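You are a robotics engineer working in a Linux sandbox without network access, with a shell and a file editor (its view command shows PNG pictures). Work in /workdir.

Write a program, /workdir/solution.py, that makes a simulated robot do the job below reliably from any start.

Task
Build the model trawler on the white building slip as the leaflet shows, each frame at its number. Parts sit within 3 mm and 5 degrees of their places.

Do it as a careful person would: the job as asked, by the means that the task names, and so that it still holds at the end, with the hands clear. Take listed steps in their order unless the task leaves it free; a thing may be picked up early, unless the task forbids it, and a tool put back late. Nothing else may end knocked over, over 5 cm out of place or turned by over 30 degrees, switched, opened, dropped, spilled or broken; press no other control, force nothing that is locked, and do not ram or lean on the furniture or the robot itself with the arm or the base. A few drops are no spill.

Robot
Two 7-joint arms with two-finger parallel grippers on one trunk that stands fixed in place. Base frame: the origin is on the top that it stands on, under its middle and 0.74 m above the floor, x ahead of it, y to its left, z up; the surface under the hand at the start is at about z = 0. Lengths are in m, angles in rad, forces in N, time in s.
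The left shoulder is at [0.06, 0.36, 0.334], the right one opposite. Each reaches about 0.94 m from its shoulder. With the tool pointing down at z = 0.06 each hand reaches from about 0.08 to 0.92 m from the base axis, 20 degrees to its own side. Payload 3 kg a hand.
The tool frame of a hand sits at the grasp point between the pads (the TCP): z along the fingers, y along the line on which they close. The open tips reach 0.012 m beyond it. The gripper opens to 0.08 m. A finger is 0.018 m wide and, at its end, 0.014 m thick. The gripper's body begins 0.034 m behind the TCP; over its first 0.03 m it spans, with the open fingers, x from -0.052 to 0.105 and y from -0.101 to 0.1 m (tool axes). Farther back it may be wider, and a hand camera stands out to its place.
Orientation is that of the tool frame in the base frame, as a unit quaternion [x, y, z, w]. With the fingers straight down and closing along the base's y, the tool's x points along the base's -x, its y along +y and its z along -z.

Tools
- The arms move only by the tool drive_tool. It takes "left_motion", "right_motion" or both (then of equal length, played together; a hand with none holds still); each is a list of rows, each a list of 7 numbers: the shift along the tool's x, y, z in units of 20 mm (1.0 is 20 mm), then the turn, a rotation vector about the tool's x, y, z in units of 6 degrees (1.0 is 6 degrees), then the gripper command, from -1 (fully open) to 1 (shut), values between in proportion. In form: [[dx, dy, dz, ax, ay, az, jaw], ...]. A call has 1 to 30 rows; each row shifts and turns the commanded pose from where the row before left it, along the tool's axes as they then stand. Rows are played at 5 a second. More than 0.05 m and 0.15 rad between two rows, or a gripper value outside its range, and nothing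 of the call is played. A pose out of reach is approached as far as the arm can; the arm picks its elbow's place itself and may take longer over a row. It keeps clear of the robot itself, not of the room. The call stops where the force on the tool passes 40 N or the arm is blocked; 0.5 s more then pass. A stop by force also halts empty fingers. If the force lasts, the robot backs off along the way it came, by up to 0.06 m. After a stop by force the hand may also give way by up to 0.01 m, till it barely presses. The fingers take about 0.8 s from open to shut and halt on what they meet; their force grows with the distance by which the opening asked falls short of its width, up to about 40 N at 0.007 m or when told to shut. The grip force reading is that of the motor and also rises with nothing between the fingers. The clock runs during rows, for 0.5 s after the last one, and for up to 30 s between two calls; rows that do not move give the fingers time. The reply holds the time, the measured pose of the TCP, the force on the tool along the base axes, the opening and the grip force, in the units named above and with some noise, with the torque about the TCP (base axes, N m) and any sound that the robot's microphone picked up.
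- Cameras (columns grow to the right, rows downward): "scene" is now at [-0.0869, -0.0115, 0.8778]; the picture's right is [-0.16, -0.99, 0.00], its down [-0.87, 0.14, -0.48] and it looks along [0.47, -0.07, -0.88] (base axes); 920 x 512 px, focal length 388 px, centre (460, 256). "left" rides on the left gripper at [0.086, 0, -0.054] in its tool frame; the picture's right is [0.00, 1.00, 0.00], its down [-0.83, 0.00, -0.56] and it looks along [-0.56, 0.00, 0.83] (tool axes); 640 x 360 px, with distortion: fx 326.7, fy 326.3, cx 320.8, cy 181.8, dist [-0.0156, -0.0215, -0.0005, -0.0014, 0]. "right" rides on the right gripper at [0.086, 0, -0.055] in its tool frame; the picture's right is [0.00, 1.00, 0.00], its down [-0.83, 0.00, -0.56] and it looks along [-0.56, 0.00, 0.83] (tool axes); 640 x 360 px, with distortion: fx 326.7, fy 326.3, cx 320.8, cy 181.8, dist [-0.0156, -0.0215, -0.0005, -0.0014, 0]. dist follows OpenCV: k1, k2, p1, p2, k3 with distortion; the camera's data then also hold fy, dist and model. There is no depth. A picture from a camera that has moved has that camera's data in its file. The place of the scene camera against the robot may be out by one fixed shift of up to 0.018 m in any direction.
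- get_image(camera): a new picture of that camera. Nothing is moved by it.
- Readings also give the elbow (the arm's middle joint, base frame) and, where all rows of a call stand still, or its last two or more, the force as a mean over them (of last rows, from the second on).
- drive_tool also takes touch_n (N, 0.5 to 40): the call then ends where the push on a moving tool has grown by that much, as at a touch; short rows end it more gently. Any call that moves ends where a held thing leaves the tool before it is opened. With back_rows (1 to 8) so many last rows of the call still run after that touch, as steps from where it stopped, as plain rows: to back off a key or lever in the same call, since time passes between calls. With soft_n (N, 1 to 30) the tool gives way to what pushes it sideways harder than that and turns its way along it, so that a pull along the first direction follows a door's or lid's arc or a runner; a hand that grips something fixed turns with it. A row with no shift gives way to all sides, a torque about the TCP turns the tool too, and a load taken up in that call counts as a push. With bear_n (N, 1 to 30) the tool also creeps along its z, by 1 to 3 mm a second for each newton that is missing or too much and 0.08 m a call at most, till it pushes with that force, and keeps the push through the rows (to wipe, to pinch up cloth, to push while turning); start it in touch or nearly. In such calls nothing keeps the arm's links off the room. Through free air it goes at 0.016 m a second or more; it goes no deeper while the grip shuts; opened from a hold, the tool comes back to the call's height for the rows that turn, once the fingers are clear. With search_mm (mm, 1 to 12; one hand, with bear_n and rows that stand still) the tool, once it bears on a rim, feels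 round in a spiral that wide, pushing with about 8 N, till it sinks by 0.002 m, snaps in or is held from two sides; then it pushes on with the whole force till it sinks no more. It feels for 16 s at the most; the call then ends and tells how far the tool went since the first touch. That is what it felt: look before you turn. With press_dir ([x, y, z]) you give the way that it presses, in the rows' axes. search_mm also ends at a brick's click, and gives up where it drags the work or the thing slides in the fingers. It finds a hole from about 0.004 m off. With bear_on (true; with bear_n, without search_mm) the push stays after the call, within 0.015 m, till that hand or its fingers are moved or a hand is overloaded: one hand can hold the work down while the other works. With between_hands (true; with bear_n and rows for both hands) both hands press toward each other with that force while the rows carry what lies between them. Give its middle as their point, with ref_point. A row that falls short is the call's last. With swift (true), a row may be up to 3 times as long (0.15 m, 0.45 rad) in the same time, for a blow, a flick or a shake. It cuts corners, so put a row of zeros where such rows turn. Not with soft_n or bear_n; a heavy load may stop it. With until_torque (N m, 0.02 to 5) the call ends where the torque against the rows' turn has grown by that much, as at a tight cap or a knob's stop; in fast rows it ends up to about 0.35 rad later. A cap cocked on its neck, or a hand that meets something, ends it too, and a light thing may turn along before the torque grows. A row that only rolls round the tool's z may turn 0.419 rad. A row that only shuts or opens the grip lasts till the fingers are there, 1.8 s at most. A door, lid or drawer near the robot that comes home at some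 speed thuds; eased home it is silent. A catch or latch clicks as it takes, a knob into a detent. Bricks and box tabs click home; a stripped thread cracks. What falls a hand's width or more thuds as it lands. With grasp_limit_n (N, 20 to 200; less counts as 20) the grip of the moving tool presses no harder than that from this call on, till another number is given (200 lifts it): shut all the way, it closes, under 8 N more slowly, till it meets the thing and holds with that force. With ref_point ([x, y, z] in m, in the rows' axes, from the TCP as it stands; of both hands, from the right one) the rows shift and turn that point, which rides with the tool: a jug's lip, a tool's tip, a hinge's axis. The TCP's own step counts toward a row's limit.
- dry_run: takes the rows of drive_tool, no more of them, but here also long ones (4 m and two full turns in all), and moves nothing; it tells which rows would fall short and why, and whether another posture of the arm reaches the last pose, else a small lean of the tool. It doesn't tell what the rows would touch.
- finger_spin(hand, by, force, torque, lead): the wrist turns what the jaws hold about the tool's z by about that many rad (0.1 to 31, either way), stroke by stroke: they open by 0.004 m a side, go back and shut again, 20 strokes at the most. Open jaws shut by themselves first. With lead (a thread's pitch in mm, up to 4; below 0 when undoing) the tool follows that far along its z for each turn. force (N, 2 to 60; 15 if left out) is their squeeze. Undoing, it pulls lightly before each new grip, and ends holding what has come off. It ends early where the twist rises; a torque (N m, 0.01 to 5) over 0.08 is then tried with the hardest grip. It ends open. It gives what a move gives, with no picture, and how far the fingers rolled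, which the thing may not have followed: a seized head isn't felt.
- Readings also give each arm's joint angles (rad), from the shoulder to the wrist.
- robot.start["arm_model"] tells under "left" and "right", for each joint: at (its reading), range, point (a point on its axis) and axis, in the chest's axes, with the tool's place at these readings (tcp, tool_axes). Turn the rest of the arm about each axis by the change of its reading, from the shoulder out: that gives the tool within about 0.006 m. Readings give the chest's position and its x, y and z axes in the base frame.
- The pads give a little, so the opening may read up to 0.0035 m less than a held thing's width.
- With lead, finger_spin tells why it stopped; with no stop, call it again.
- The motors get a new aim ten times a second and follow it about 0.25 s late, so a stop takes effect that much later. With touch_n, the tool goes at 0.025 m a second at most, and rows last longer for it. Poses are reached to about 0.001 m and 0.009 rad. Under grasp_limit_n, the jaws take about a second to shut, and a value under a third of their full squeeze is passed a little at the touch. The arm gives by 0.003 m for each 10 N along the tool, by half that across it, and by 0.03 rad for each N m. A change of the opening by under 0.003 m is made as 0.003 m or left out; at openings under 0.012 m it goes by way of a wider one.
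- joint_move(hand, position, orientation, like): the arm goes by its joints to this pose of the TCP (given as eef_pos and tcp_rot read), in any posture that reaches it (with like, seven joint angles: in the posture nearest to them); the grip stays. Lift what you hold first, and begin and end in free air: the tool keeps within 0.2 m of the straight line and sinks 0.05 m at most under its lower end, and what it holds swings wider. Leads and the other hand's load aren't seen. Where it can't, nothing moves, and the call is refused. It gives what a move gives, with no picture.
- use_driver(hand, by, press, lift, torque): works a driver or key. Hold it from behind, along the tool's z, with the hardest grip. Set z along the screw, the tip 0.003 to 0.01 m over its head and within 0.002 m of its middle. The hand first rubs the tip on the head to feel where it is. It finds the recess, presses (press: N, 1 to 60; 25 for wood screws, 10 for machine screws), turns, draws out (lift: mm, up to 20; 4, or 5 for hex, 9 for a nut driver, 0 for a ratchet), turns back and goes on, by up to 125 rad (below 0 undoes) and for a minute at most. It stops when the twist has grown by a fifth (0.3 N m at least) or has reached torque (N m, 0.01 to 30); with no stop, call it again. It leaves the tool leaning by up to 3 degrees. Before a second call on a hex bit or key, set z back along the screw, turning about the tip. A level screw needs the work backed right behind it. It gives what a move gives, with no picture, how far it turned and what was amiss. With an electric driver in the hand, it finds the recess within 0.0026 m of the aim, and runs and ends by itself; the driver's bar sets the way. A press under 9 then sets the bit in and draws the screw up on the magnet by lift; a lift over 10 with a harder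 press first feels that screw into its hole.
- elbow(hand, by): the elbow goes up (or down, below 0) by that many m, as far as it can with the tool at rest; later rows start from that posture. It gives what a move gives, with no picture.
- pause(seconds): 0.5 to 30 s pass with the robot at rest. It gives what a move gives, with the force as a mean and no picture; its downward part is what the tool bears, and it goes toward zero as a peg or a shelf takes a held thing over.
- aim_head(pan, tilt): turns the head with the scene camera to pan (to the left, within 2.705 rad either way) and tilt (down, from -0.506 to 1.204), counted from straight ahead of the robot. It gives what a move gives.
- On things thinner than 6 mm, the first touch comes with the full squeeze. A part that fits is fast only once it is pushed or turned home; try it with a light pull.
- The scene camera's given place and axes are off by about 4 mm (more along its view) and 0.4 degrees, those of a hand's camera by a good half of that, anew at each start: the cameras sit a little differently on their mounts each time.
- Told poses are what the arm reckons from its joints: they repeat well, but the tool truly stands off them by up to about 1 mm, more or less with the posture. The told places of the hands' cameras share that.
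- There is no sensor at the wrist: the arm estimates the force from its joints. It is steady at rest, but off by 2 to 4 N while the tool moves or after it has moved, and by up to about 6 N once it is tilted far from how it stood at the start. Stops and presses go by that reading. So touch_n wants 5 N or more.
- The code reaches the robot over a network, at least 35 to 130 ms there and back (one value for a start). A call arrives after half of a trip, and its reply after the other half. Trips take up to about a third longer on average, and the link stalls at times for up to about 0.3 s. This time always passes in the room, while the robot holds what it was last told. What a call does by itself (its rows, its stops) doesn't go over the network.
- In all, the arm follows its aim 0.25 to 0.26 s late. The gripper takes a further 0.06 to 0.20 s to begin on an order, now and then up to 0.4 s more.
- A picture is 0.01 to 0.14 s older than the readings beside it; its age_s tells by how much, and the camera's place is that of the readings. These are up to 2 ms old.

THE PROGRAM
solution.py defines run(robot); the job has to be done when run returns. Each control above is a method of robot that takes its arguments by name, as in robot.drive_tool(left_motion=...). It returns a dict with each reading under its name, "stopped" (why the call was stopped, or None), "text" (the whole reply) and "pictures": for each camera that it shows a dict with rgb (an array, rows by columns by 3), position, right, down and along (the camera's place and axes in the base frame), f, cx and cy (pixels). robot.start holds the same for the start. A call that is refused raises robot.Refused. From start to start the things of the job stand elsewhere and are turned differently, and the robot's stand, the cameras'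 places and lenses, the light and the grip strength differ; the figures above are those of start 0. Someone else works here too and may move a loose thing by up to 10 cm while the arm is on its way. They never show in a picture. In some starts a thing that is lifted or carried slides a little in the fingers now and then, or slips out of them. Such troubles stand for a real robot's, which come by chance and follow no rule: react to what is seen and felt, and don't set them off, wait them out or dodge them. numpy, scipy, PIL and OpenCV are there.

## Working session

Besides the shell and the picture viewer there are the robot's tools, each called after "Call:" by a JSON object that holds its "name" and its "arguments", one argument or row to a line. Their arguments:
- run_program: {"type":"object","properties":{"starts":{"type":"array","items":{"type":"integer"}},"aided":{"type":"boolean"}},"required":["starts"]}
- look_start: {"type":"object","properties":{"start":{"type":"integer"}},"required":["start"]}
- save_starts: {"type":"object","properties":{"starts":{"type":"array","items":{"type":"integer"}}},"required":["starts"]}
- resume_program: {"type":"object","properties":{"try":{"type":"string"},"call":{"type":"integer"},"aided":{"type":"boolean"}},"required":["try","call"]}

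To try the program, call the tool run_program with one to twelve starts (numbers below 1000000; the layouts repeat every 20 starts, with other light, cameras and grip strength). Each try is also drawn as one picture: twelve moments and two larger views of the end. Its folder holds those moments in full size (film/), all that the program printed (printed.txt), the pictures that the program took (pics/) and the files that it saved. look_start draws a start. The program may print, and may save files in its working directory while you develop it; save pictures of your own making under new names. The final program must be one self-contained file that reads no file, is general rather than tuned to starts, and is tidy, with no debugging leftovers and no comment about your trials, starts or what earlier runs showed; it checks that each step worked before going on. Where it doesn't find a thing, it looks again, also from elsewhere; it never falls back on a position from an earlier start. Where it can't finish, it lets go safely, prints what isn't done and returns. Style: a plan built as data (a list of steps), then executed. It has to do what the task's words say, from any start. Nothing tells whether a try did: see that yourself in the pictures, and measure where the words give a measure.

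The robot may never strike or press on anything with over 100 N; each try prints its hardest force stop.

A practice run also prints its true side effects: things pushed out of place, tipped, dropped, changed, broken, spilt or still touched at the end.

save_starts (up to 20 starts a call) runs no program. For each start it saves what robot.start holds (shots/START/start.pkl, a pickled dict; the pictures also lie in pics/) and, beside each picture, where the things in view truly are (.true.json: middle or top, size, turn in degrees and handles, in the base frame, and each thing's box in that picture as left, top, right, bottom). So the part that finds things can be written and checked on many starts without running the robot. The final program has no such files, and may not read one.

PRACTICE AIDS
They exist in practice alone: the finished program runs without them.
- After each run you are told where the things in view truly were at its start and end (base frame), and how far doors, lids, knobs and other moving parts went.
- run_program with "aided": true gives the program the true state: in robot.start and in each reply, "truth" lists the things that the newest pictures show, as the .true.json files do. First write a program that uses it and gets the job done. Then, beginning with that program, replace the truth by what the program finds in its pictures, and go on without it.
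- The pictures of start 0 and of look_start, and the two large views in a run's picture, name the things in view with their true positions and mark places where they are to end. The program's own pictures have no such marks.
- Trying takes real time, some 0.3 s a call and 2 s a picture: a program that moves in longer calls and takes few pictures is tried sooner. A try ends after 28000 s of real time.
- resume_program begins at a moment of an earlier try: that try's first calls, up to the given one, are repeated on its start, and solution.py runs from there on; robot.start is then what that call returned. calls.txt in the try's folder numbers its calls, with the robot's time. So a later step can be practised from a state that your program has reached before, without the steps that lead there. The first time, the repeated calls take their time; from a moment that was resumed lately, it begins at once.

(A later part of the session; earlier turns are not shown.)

View /workdir/dev/a.png

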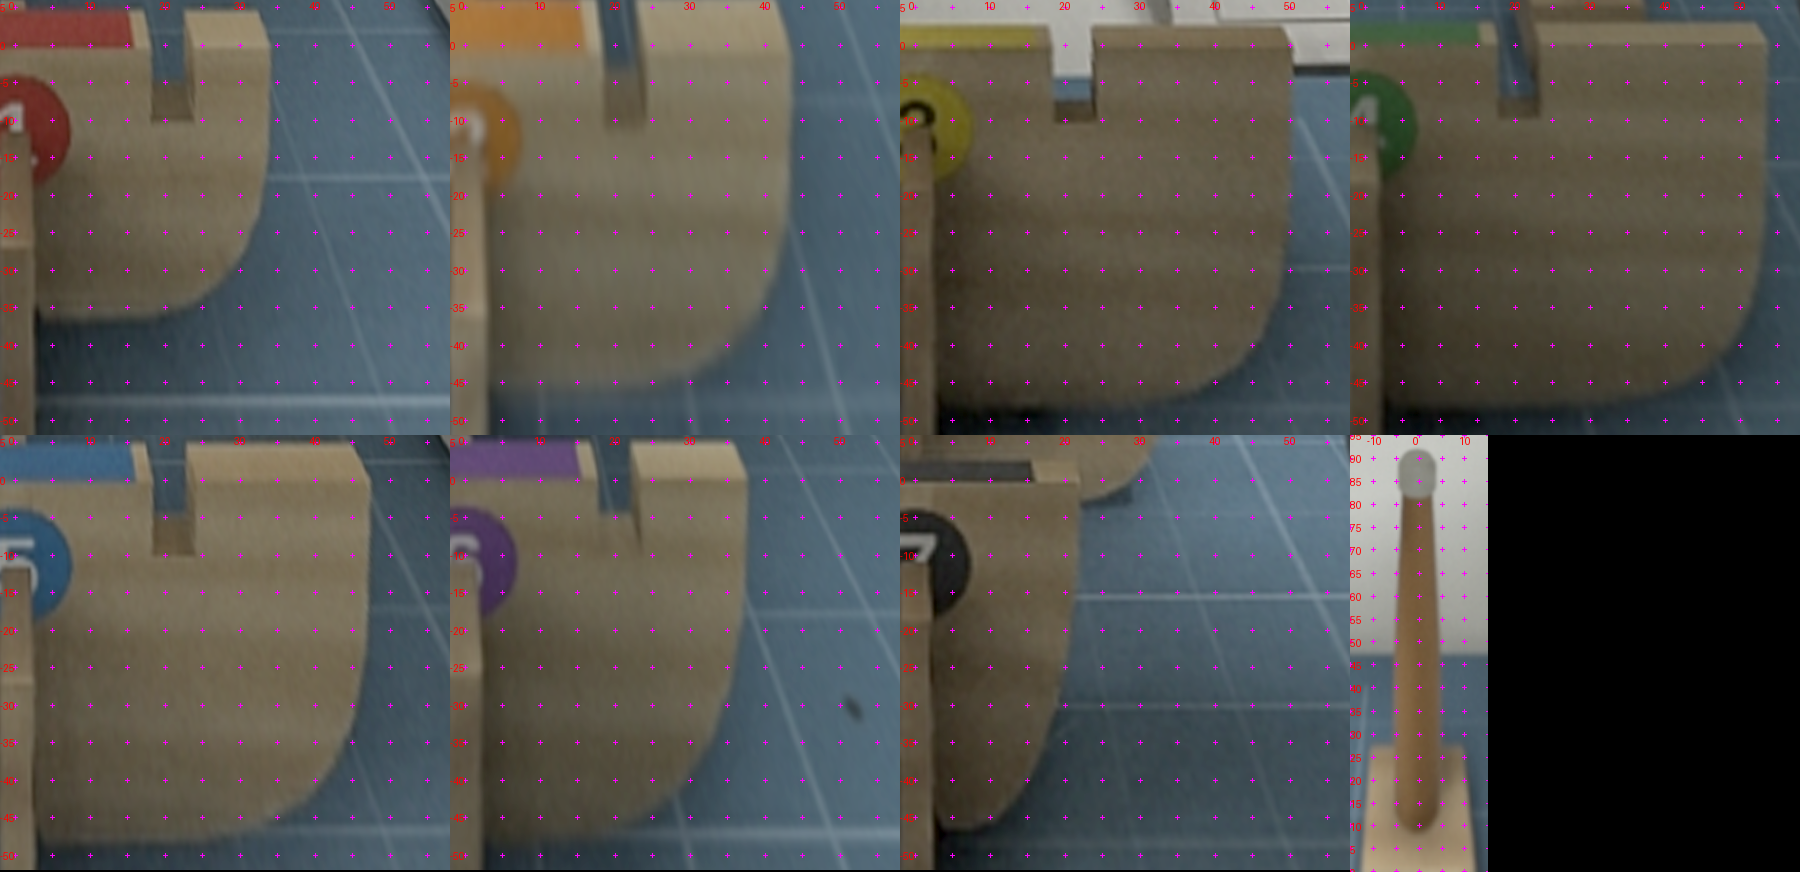

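View /workdir/dev/b.png

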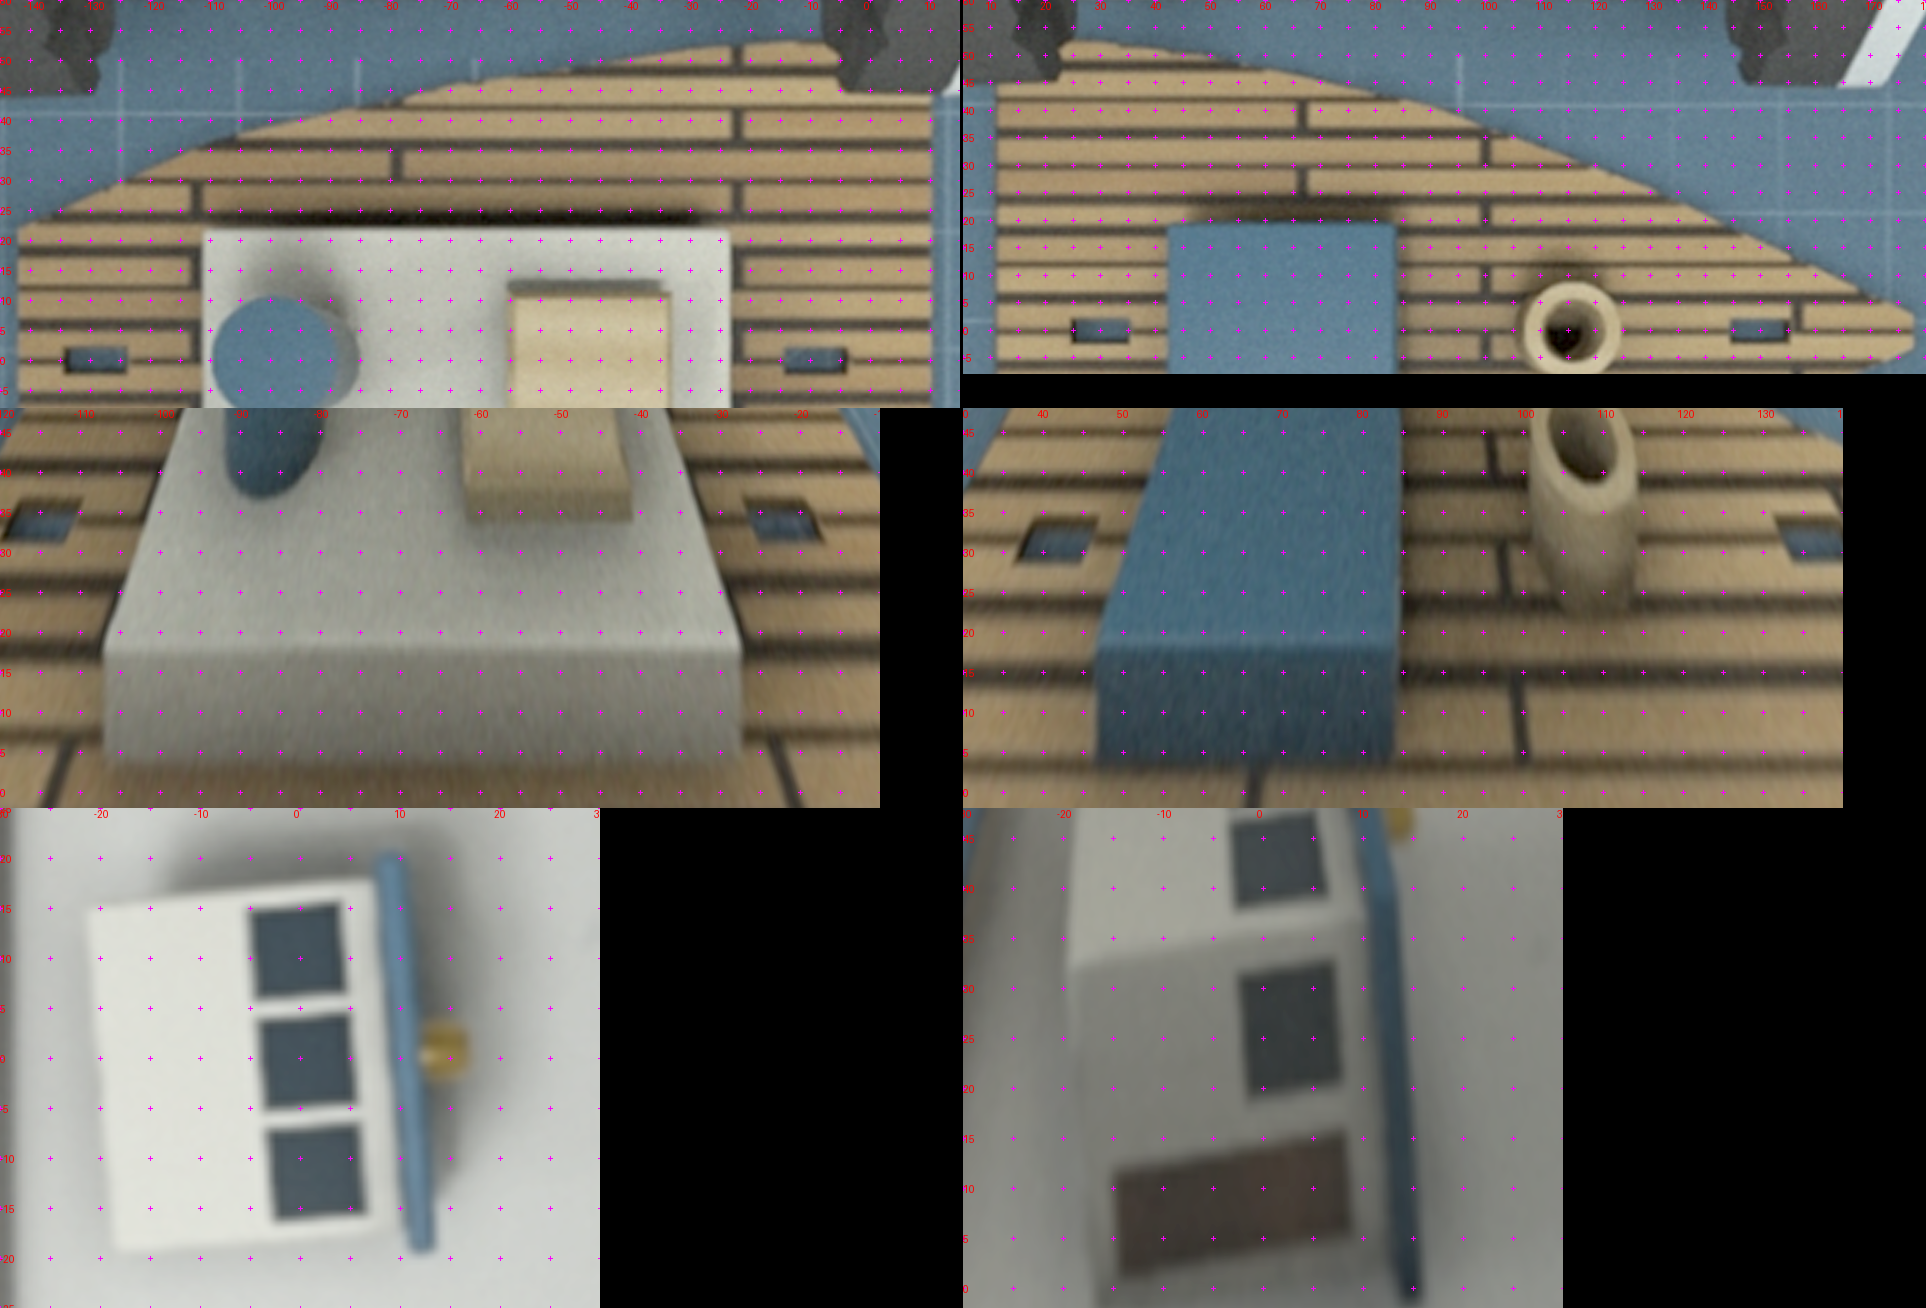

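```bash
cd /workdir; ls; ls dev runs runs/*/ | head -150; cat dev/xlib.py dev/vis0.py dev/kin0.py dev/mont.py
```

```text
dev
m_scene.png
pics
runs
shots
solution.py
start0
v1.png
v2.png
dev:
a.png
b.png
c.png
e1.py
e2.py
e3.py
e4.py
kin0.py
mont.py
obs.pkl
t1.py
t2.py
t3.py
t4.py
t5.py
vis0.py
xlib.py

runs:
002_start1
003_start0
004_start0
005_start0
006_start3

runs/002_start1/:
pics

runs/003_start0/:
000_first.pkl
001_leafhi.pkl
002_leafhi.pkl
003_leafhi.pkl
004_leafmid.pkl
005_leafmid.pkl
006_leafmid.pkl
007_leaflo.pkl
008_leaflo.pkl
009_top.pkl
010_sliptop.pkl
011_sliptop.pkl
012_sliptop.pkl
013_keel.pkl
014_keel.pkl
015_keel.pkl
016_aft.pkl
017_fore.pkl
018_frameL.pkl
019_frameL.pkl
020_frameL.pkl
021_frameL.pkl
022_frameR.pkl
023_frameR.pkl
024_frameR.pkl
025_mast.pkl
026_wh.pkl
calls.txt
film
film.png
pics
printed.txt
solution.py

runs/004_start0/:
000_left_cal.pkl
001_left_cal.pkl
002_left_cal.pkl
003_left_cal.pkl
004_left_cal.pkl
005_left_cal.pkl
006_left_cal.pkl
007_left_cal.pkl
008_left_cal.pkl
009_left_cal.pkl
010_left_cal.pkl
011_left_cal.pkl
012_left_cal.pkl
013_left_cal.pkl
014_left_cal.pkl
015_left_cal.pkl
016_left_cal.pkl
017_left_back.pkl
018_right_cal.pkl
019_right_cal.pkl
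020_right_cal.pkl
021_right_cal.pkl
022_right_cal.pkl
023_right_cal.pkl
024_right_cal.pkl
025_right_cal.pkl
026_right_cal.pkl
027_right_cal.pkl
028_right_cal.pkl
029_right_cal.pkl
030_right_cal.pkl
031_right_cal.pkl
032_right_cal.pkl
033_right_cal.pkl
034_right_cal.pkl
calls.txt
film
film.png
pics
printed.txt
solution.py
start.pk

runs/005_start0/:
calls.txt
film
film.png
pics
printed.txt
solution.py

runs/006_start3/:
000_left_cal.pkl
001_left_cal.pkl
002_left_cal.pkl
003_left_cal.pkl
004_left_cal.pkl
005_left_cal.pkl
006_left_cal.pkl
007_left_aft.pkl
008_left_aft.pkl
009_left_aft.pkl
010_left_fore.pkl
011_left_fore.pkl
012_left_fore.pkl
013_left_keel.pkl
014_left_keel.pkl
015_left_stringer.pkl
016_left_frame.pkl
017_left_leaf.pkl
018_left_room.pkl
019_left_room.pkl
020_right_cal.pkl
021_right_cal.pkl
022_right_cal.pkl
023_right_cal.pkl
024_right_cal.pkl
025_right_cal.pkl
026_right_cal.pkl
027_right_stringer.pkl
028_right_frame.pkl
029_right_mast.pkl
030_right_wh.pkl
031_right_wh.pkl
032_right_wh.pkl
import numpy as np, math, pickle, time
from scipy.spatial.transform import Rotation as Rot
DOWN=np.array([[-1.,0,0],[0,1,0],[0,0,-1]])
def Rz(d): return Rot.from_euler('z',d,degrees=True).as_matrix()
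def Ry(d): return Rot.from_euler('y',d,degrees=True).as_matrix()
def Rx(d): return Rot.from_euler('x',d,degrees=True).as_matrix()
def ori(yaw=0,pitch=0,roll=0): return Rz(yaw)@Ry(pitch)@Rx(roll)@DOWN
CAMP=np.array([0.086,0,-0.054]); CAMA=np.array([-0.5628,0,0.8267])
class X:
    def __init__(s,robot):
        s.r=robot; s.last=robot.start; s.jaw={h:(1-2*robot.start[h+'_width']/0.08 if robot.start[h+'_grip_force']<5 else 1) for h in('left','right')}; s.n=0
        for h in s.jaw: s.jaw[h]=float(np.clip(s.jaw[h],-1,1))
    def pose(s,h): return np.array(s.last[h+'_eef_pos']),Rot.from_quat(s.last[h+'_tcp_rot']).as_matrix()
    def rows(s,p0,R0,p1,R1,jaw,step=0.04,turn=0.14):
        rv=Rot.from_matrix(R0.T@R1).as_rotvec()
        n=max(1,math.ceil(np.linalg.norm(p1-p0)/step),math.ceil(np.linalg.norm(rv)/turn))
        out=[]
        for i in range(n):
            Ri=R0@Rot.from_rotvec(rv*i/n).as_matrix()
            out.append([*(Ri.T@(p1-p0)/n/0.02).tolist(),*(rv/n/math.radians(6)).tolist(),jaw])
        return out
    def go(s,h,p=None,R=None,width=None,step=0.04,hold=0,say=True,**kw):
        p0,R0=s.pose(h); p=p0 if p is None else np.array(p,float); R=R0 if R is None else R
        if width is not None: s.jaw[h]=1-2*width/0.08
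        rows=s.rows(p0,R0,p,R,s.jaw[h],step)+[[0,0,0,0,0,0,s.jaw[h]]]*hold
        while rows:
            s.last=s.r.drive_tool(**{h+'_motion':rows[:30]},**kw); rows=rows[30:]
            if s.last['stopped']: break
        q,Q=s.pose(h)
        if say: print(f"t={s.last['time_s']:.1f} {h} to {np.round(p*1000,1)} err {np.round((q-p)*1000,1)} rot {np.round(np.degrees(Rot.from_matrix(Q@R.T).as_rotvec()),2)} F {s.last[h+'_contact_force']} w {s.last[h+'_width']} g {s.last[h+'_grip_force']} stop {s.last['stopped']}")
        return s.last
    def view(s,h,target,dist,R,name,safe=0.16):
        p=np.array(target)-R@CAMA*dist-R@CAMP
        p0,R0=s.pose(h)
        if safe:
            if p0[2]<safe: s.go(h,[p0[0],p0[1],safe],say=False)
            s.go(h,[p[0],p[1],max(p[2],safe)],R,say=False)
        s.go(h,p,R,hold=1)
        s.snap(h,name)
    def snap(s,h,name):
        a=s.r.get_image(camera=h); s.last=a if 'left_eef_pos' in a else s.last
        pickle.dump(a,open(f'{s.n:03d}_{name}.pkl','wb')); s.n+=1
        return a
import numpy as np, cv2, pickle, glob
from scipy.spatial.transform import Rotation as Rot
from PIL import Image, ImageDraw
class Cam:
    def __init__(s,p,dp=np.zeros(3),dr=np.zeros(3)):
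        s.rgb=np.asarray(p['rgb']); R=np.array([p['right'],p['down'],p['along']],float).T
        u,_,v=np.linalg.svd(R); R=u@v
        s.R0=R; s.p0=np.array(p['position'],float)
        s.set(dp,dr)
        s.f=np.array([p['f'],p.get('fy',p['f'])]); s.c=np.array([p['cx'],p['cy']]); s.k=np.array(p.get('dist',[0]*5),float)
    def set(s,dp,dr):
        s.p=s.p0+s.R0@dp; s.R=s.R0@Rot.from_rotvec(dr).as_matrix()
    def proj(s,P):
        Q=(np.asarray(P,float)-s.p)@s.R
        x=Q[...,0]/Q[...,2]; y=Q[...,1]/Q[...,2]; r=x*x+y*y; k1,k2,p1,p2,k3=s.k
        g=1+k1*r+k2*r*r+k3*r**3
        return np.stack([x*g+2*p1*x*y+p2*(r+2*x*x),y*g+p1*(r+2*y*y)+2*p2*x*y],-1)*s.f+s.c
    def ray(s,uv):
        K=np.array([[s.f[0],0,s.c[0]],[0,s.f[1],s.c[1]],[0,0,1]])
        q=cv2.undistortPoints(np.asarray(uv,float).reshape(-1,1,2),K,s.k).reshape(-1,2)
        return np.c_[q,np.ones(len(q))]@s.R.T
    def on(s,uv,z,ax=2):
        d=s.ray(uv); return s.p+d*((z-s.p[ax])/d[:,ax])[:,None]
def loadpic(f):
    a=pickle.load(open(f,'rb')); return list(a['pictures'].values())[0]
def ortho(c,O,U,V,ur,vr,res=10,grid=5,label=True):
    """ur,vr in mm; image u right, v up"""
    us=np.arange(ur[0],ur[1],1/res)+0.5/res; vs=np.arange(vr[1],vr[0],-1/res)-0.5/res
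    P=np.array(O)+us[None,:,None]*np.array(U)/1000+vs[:,None,None]*np.array(V)/1000
    uv=c.proj(P).astype(np.float32)
    im=cv2.remap(c.rgb,uv[...,0],uv[...,1],cv2.INTER_CUBIC)
    im=np.clip((im/255.)**0.7*255,0,255).astype(np.uint8)
    I=Image.fromarray(im); d=ImageDraw.Draw(I)
    if grid:
        for u in range(int(np.ceil(ur[0]/grid))*grid,int(ur[1])+1,grid):
            for v in range(int(np.ceil(vr[0]/grid))*grid,int(vr[1])+1,grid):
                X=(u-ur[0])*res;Y=(vr[1]-v)*res; d.line([X-2,Y,X+2,Y],fill=(255,0,255)); d.line([X,Y-2,X,Y+2],fill=(255,0,255))
            if u%(2*grid)==0: d.text(((u-ur[0])*res-6,0),str(u),fill=(255,0,0))
        for v in range(int(np.ceil(vr[0]/grid))*grid,int(vr[1])+1,grid): d.text((0,(vr[1]-v)*res-5),str(v),fill=(255,0,0))
    return I
def stack(ims,out,cols=1):
    w=max(i.width for i in ims); rows=[ims[i:i+cols] for i in range(0,len(ims),cols)]
    hs=[max(i.height for i in r) for r in rows]
    W=Image.new('RGB',(w*cols,sum(hs))); y=0
    for r,h in zip(rows,hs):
        for j,i in enumerate(r): W.paste(i,(j*w,y))
        y+=h
    W.save(out)
import numpy as np, pickle
from scipy.spatial.transform import Rotation as Rot
def fk(m,q,chest=np.array([0,0,0.3341])):
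    R=np.eye(3); t=np.zeros(3); J=[]
    for i in range(7):
        a=R@np.array(m['axis'][i]); a/=np.linalg.norm(a); p=R@np.array(m['point'][i])+t
        Q=Rot.from_rotvec(a*(q[i]-m['at'][i])).as_matrix(); R=Q@R; t=Q@(t-p)+p; J.append((a,p+chest))
    return R@np.array(m['tcp'])+t+chest, R@np.array(m['tool_axes']).T, J
import sys,pickle,glob,numpy as np
from PIL import Image,ImageDraw
def load(f):
    if f.endswith('.pkl'):
        a=pickle.load(open(f,'rb')); p=list(a['pictures'].values())[0] if 'pictures' in a else a
        return Image.fromarray(np.asarray(p['rgb']).astype(np.uint8))
    return Image.open(f).convert('RGB')
def mont(out,files,cols=2,scale=1.5,rot=False,crop=None):
    ims=[]
    for f in files:
        im=load(f)
        if crop: im=im.crop(crop)
        if rot: im=im.rotate(180)
        im=im.resize((int(im.width*scale),int(im.height*scale)),Image.LANCZOS)
        ImageDraw.Draw(im).text((4,4),f.split('/')[-1],fill=(255,0,0)); ims.append(im)
    w=max(i.width for i in ims);h=max(i.height for i in ims)
    W=Image.new('RGB',(w*cols,h*((len(ims)+cols-1)//cols)))
    for i,im in enumerate(ims): W.paste(im,((i%cols)*w,(i//cols)*h))
    W.save(out)
if __name__=='__main__':
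    mont(sys.argv[1],sys.argv[5:],int(sys.argv[2]),float(sys.argv[3]),sys.argv[4]=='r')
```

```bash
cd /workdir; cat dev/t3.py dev/t4.py dev/t5.py; cat shots/0/pics/*left.true.json | head -80; ls shots/0 shots/0/pics
```

```text
from vis0 import *
from kin0 import *
from scipy.optimize import least_squares
import sys
run=sys.argv[1]; Y0=float(sys.argv[2])
st=pickle.load(open(run+'/start.pk','rb'))
def dots(c):
    out=[]
    for k in range(7):
        P=np.array([0.324,Y0+0.11-0.04*k,0.026]); res=6
        for it in range(3):
            us=np.arange(-11,11.01,1/res); G=P+us[:,None,None]*np.array([1e-3,0,0])+us[None,:,None]*np.array([0,1e-3,0])
            uv=c.proj(G).astype(np.float32)
            if uv[...,0].min()<0 or uv[...,0].max()>639 or uv[...,1].min()<0 or uv[...,1].max()>359: break
            im=cv2.remap(c.rgb,uv[...,0],uv[...,1],cv2.INTER_LINEAR).astype(float)
            bg=np.median(np.r_[im[-10:].reshape(-1,3),im[:,:5].reshape(-1,3),im[:,-5:].reshape(-1,3)],0)
            d=np.linalg.norm(im-bg,axis=2); m=(d>0.5*np.percentile(d,80)).astype(np.uint8)
            cs,_=cv2.findContours(m,cv2.RETR_EXTERNAL,cv2.CHAIN_APPROX_NONE)
            cs=[q for q in cs if cv2.pointPolygonTest(q,(66,66),True)>-10 and len(q)>20]
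            if not cs: break
            q=max(cs,key=cv2.contourArea); (cx,cy),(A,B),_=cv2.fitEllipse(q)
            P=P+np.array([us[0]+cy/res,us[0]+cx/res,0])/1000
        else:
            if abs(A-B)/res<0.7 and abs(A/res-14.7)<0.6: out.append((k,c.proj(P)))
    return out
for h in ('left','right'):
    V=[]
    for f in sorted(glob.glob(run+f'/*_{h}_cal.pkl')):
        a=pickle.load(open(f,'rb')); c=Cam(a['pictures'][h]); s=a['state']
        p,R,J=fk(st['arm_model'][h],s[h+'_joint angles'])
        V.append((c,dots(c),J,s,p,R))
        Rt=Rot.from_quat(s[h+'_tcp_rot']).as_matrix()
        if len(V)<4: print(np.round((p-s[h+'_eef_pos'])*1000,2),np.round(Rt.T@(c.p0-s[h+'_eef_pos'])*1000,2),np.round(Rot.from_matrix(Rt.T@c.R0).as_euler('xyz',degrees=True),2))
    for joints in (0,1):
        def res(x,per=False):
            out=[]
            for c,ds,J,s,_,_ in V:
                c.set(x[:3]/1000,x[3:6]/1000)
                if joints:
                    for i in range(6,-1,-1):
                        a,p=J[i]; Q=Rot.from_rotvec(a*x[9+i]/1000).as_matrix(); c.p=Q@(c.p-p)+p; c.R=Q@c.R
                P=np.array([[0.324,Y0+0.11-0.04*k,0.026] for k,_ in ds]).reshape(-1,3)+x[6:9]/1000
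                out.append((c.proj(P)-np.array([u for _,u in ds]).reshape(-1,2)))
            if per: return out
            return np.concatenate([o.ravel() for o in out]+[x[9:]/20,x[6:9]/10])
        r=least_squares(res,np.zeros(16)); print(h,joints,np.round(r.x,2),r.fun.std())
        print('   ',' '.join(f'{np.round(o.mean(0),1)}' for o in res(r.x,True) if len(o)))
from vis0 import *
from kin0 import *
R='../runs/006_start3/'
CAL={'left':(np.array([-1.44,0.56,-3.31])/1e3,np.array([-2.61,3.37,2.03])/1e3),'right':(np.array([-0.4,-0.41,2.5])/1e3,np.array([0.23,3.17,0.67])/1e3)}
def cam(n):
    f=glob.glob(R+f'{n:03d}_*.pkl')[0]; a=pickle.load(open(f,'rb')); h=list(a['pictures'])[0]
    c=Cam(a['pictures'][h],*CAL[h]); c.state=a['state']; return c
X,Y,Z=np.eye(3)
if __name__=='__main__':
    rot=lambda u,v:[[639-u,359-v]]
    print('right wall',cam(30).on(rot(618,180),0),cam(18).on(rot(950-640,858-720),0),cam(18).on(rot(838-640,858-720),0))
    print('front wall',cam(29).on(rot(400,769-720),0),cam(29).on(rot(585,771-720),0))
    print('pole',cam(18).on(rot(1205-640,975-720),0))
    st=pickle.load(open(R+'start.pk','rb'))
    for n in (33,34,35,36):
        s=cam(n).state; p,Q,J=fk(st['arm_model']['right'],s['right_joint angles']); print(n,s['right_joint angles'],'elbow',s['right_elbow'],'wrist',np.round(J[4][1],3),'tcp',np.round(p,3))
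    ims=[]
    for n,U,d in ((38,X,0),(37,X,0),(39,X,0)):
        c=cam(n); p=np.array(c.state['right_eef_pos']); ims.append(ortho(c,p,U,Z,(-115,115),(-20,150),4,10))
    c=cam(41); p=np.array(c.state['right_eef_pos']); ims.append(ortho(c,p+[0,0.009,0],X,Z,(-45,45),(-20,50),10,5))
    stack(ims,'a.png',2)
from t4 import *
fs=sorted(glob.glob('../runs/003_start0/0*.pkl'))
C0={'left':(np.array([1.09,-1.45,-0.09])/1e3,np.array([-0.49,1.53,-0.06])/1e3),'right':(np.array([3.06,-3.64,-0.95])/1e3,np.array([0.56,3.11,-0.23])/1e3)}
def c0(n):
    a=pickle.load(open(fs[n],'rb')); h=list(a['pictures'])[0]; return Cam(a['pictures'][h],*C0[h])
ims=[]
for n,x,y,z in ((20,357,260,0),(22,297,-280,-0.9),(19,477,260,0),(23,417,-280,-0.9),(21,297,260,0),(23,357,-280,-0.9),(20,417,260,0)):
    ims.append(ortho(c0(n),[(x-2+0.35)/1e3,(y+(0.35 if y>0 else -0.13))/1e3,(60+z)/1e3],-Y,Z,(-2,58),(-52,6),7.5))
ims.append(ortho(cam(29),[0.4874,-0.2253,0.01],-Y,Z,(-15,15),(0,95),4.6))
stack(ims,'a.png',4)
ims=[ortho(cam(9),[0.4754,0.1+0.0238,0.013],-Y,X,(-145,15),(-8,60),6),ortho(cam(10),[0.4754,0.1-0.0152,0.013],-Y,X,(5,165+15),(-8,60),5.5),
ortho(cam(7),[0.4554,0.1238,0.01],-Y,Z,(-120,-10),(-2,48),8),ortho(cam(11),[0.4754-0.018,0.0848,0.01],-Y,Z,(30,140),(-2,48),8),
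ortho(cam(30),[0.4014,-0.3273,0.039],-Y,X,(-30,30),(-25,25),10),ortho(cam(31),[0.4014-0.017,-0.3273,0.0],-Y,Z,(-30,30),(-2,48),10)]
stack(ims,'b.png',2)
{"time_s": 0.0, "things": [{"name": "plywood keel", "centre": [0.269, -0.018, 0.044], "size": [0.315, 0.004, 0.067], "yaw": -90.0, "tilt": 0, "foot_top_z": [0.01, 0.077]}, {"name": "hull frame", "centre": [0.357, 0.26, 0.042], "size": [0.004, 0.068, 0.036], "yaw": 0.0, "tilt": 0, "foot_top_z": [0.024, 0.06]}, {"name": "hull frame", "centre": [0.297, -0.28, 0.038], "size": [0.004, 0.086, 0.044], "yaw": 0.0, "tilt": 0, "foot_top_z": [0.016, 0.06]}, {"name": "hull frame", "centre": [0.477, 0.26, 0.036], "size": [0.004, 0.1, 0.048], "yaw": 0.0, "tilt": 0, "foot_top_z": [0.012, 0.06]}, {"name": "hull frame", "centre": [0.417, -0.28, 0.036], "size": [0.004, 0.108, 0.048], "yaw": 0.0, "tilt": 0, "foot_top_z": [0.012, 0.06]}, {"name": "hull frame", "centre": [0.297, 0.26, 0.036], "size": [0.004, 0.094, 0.048], "yaw": 0.0, "tilt": 0, "foot_top_z": [0.012, 0.06]}, {"name": "hull frame", "centre": [0.357, -0.28, 0.036], "size": [0.004, 0.076, 0.048], "yaw": 0.0, "tilt": 0, "foot_top_z": [0.012, 0.06]}, {"name": "hull frame", "centre": [0.417, 0.26, 0.037], "size": [0.004, 0.044, 0.046], "yaw": 0.0, "tilt": 0, "foot_top_z": [0.014, 0.06]}, {"name": "brown stringer", "centre": [0.217, 0.125, 0.02], "size": [0.225, 0.005, 0.01], "yaw": -90.0, "tilt": 0, "foot_top_z": [0.015, 0.025]}, {"name": "brown stringer", "centre": [0.217, -0.145, 0.02], "size": [0.225, 0.005, 0.01], "yaw": -90.0, "tilt": 0, "foot_top_z": [0.015, 0.025]}, {"name": "aft deck", "centre": [0.475, 0.09, 0.031], "size": [0.152, 0.11, 0.042], "yaw": -90.0, "tilt": 0, "foot_top_z": [0.01, 0.052], "box": [148, -13, 321, 29]}, {"name": "fore deck", "centre": [0.475, -0.109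, 0.02], "size": [0.167, 0.11, 0.019], "yaw": -90.0, "tilt": 0, "foot_top_z": [0.01, 0.029], "box": [-10, -10, 120, 37]}, {"name": "trawler wheelhouse", "centre": [0.554, -0.275, 0.025], "size": [0.042, 0.04, 0.038], "yaw": 135.0, "tilt": 15, "foot_top_z": [-0.001, 0.051]}, {"name": "trawler mast", "centre": [0.487, -0.325, 0.055], "size": [0.01, 0.01, 0.09], "yaw": -90.0, "tilt": 0, "foot_top_z": [0.01, 0.1]}, {"name": "leaflet", "centre": [0.644, -0.002, 0.133], "size": [0.42, 0.193, 0.265], "yaw": -89.0, "tilt": 0, "foot_top_z": [0.0, 0.265], "box": [-11, 44, 390, 376]}, {"name": "building slip", "centre": [0.357, 0.0, 0.023], "size": [0.34, 0.09, 0.026], "yaw": -90.0, "tilt": 0, "foot_top_z": [0.01, 0.036]}]}shots/0:
pics
start.pkl

shots/0/pics:
000_left.json
000_left.png
000_left.true.json
000_right.json
000_right.png
000_right.true.json
000_scene.json
000_scene.png
000_scene.true.json
```

```bash
cd /workdir/dev; R=../runs/003_start0; python3 mont.py a.png 2 1.5 r $R/003_*.pkl $R/004_*.pkl $R/005_*.pkl $R/006_*.pkl $R/007_*.pkl $R/009_*.pkl; ls ../runs/006_start3 | tail -30
```

```text
027_right_stringer.pkl
028_right_frame.pkl
029_right_mast.pkl
030_right_wh.pkl
031_right_wh.pkl
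032_right_wh.pkl
033_right_wh.pkl
034_right_wh.pkl
035_right_wh.pkl
036_left_hand.pkl
037_left_hand.pkl
038_left_hand.pkl
039_left_hand.pkl
040_left_hand.pkl
041_left_hand.pkl
042_left_hand.pkl
043_right_fingers.pkl
044_right_fingers.pkl
045_right_fingers.pkl
046_right_fingers.pkl
047_right_fingers.pkl
048_right_fingers.pkl
049_right_fingers.pkl
calls.txt
film
film.png
pics
printed.txt
solution.py
start.pk
```

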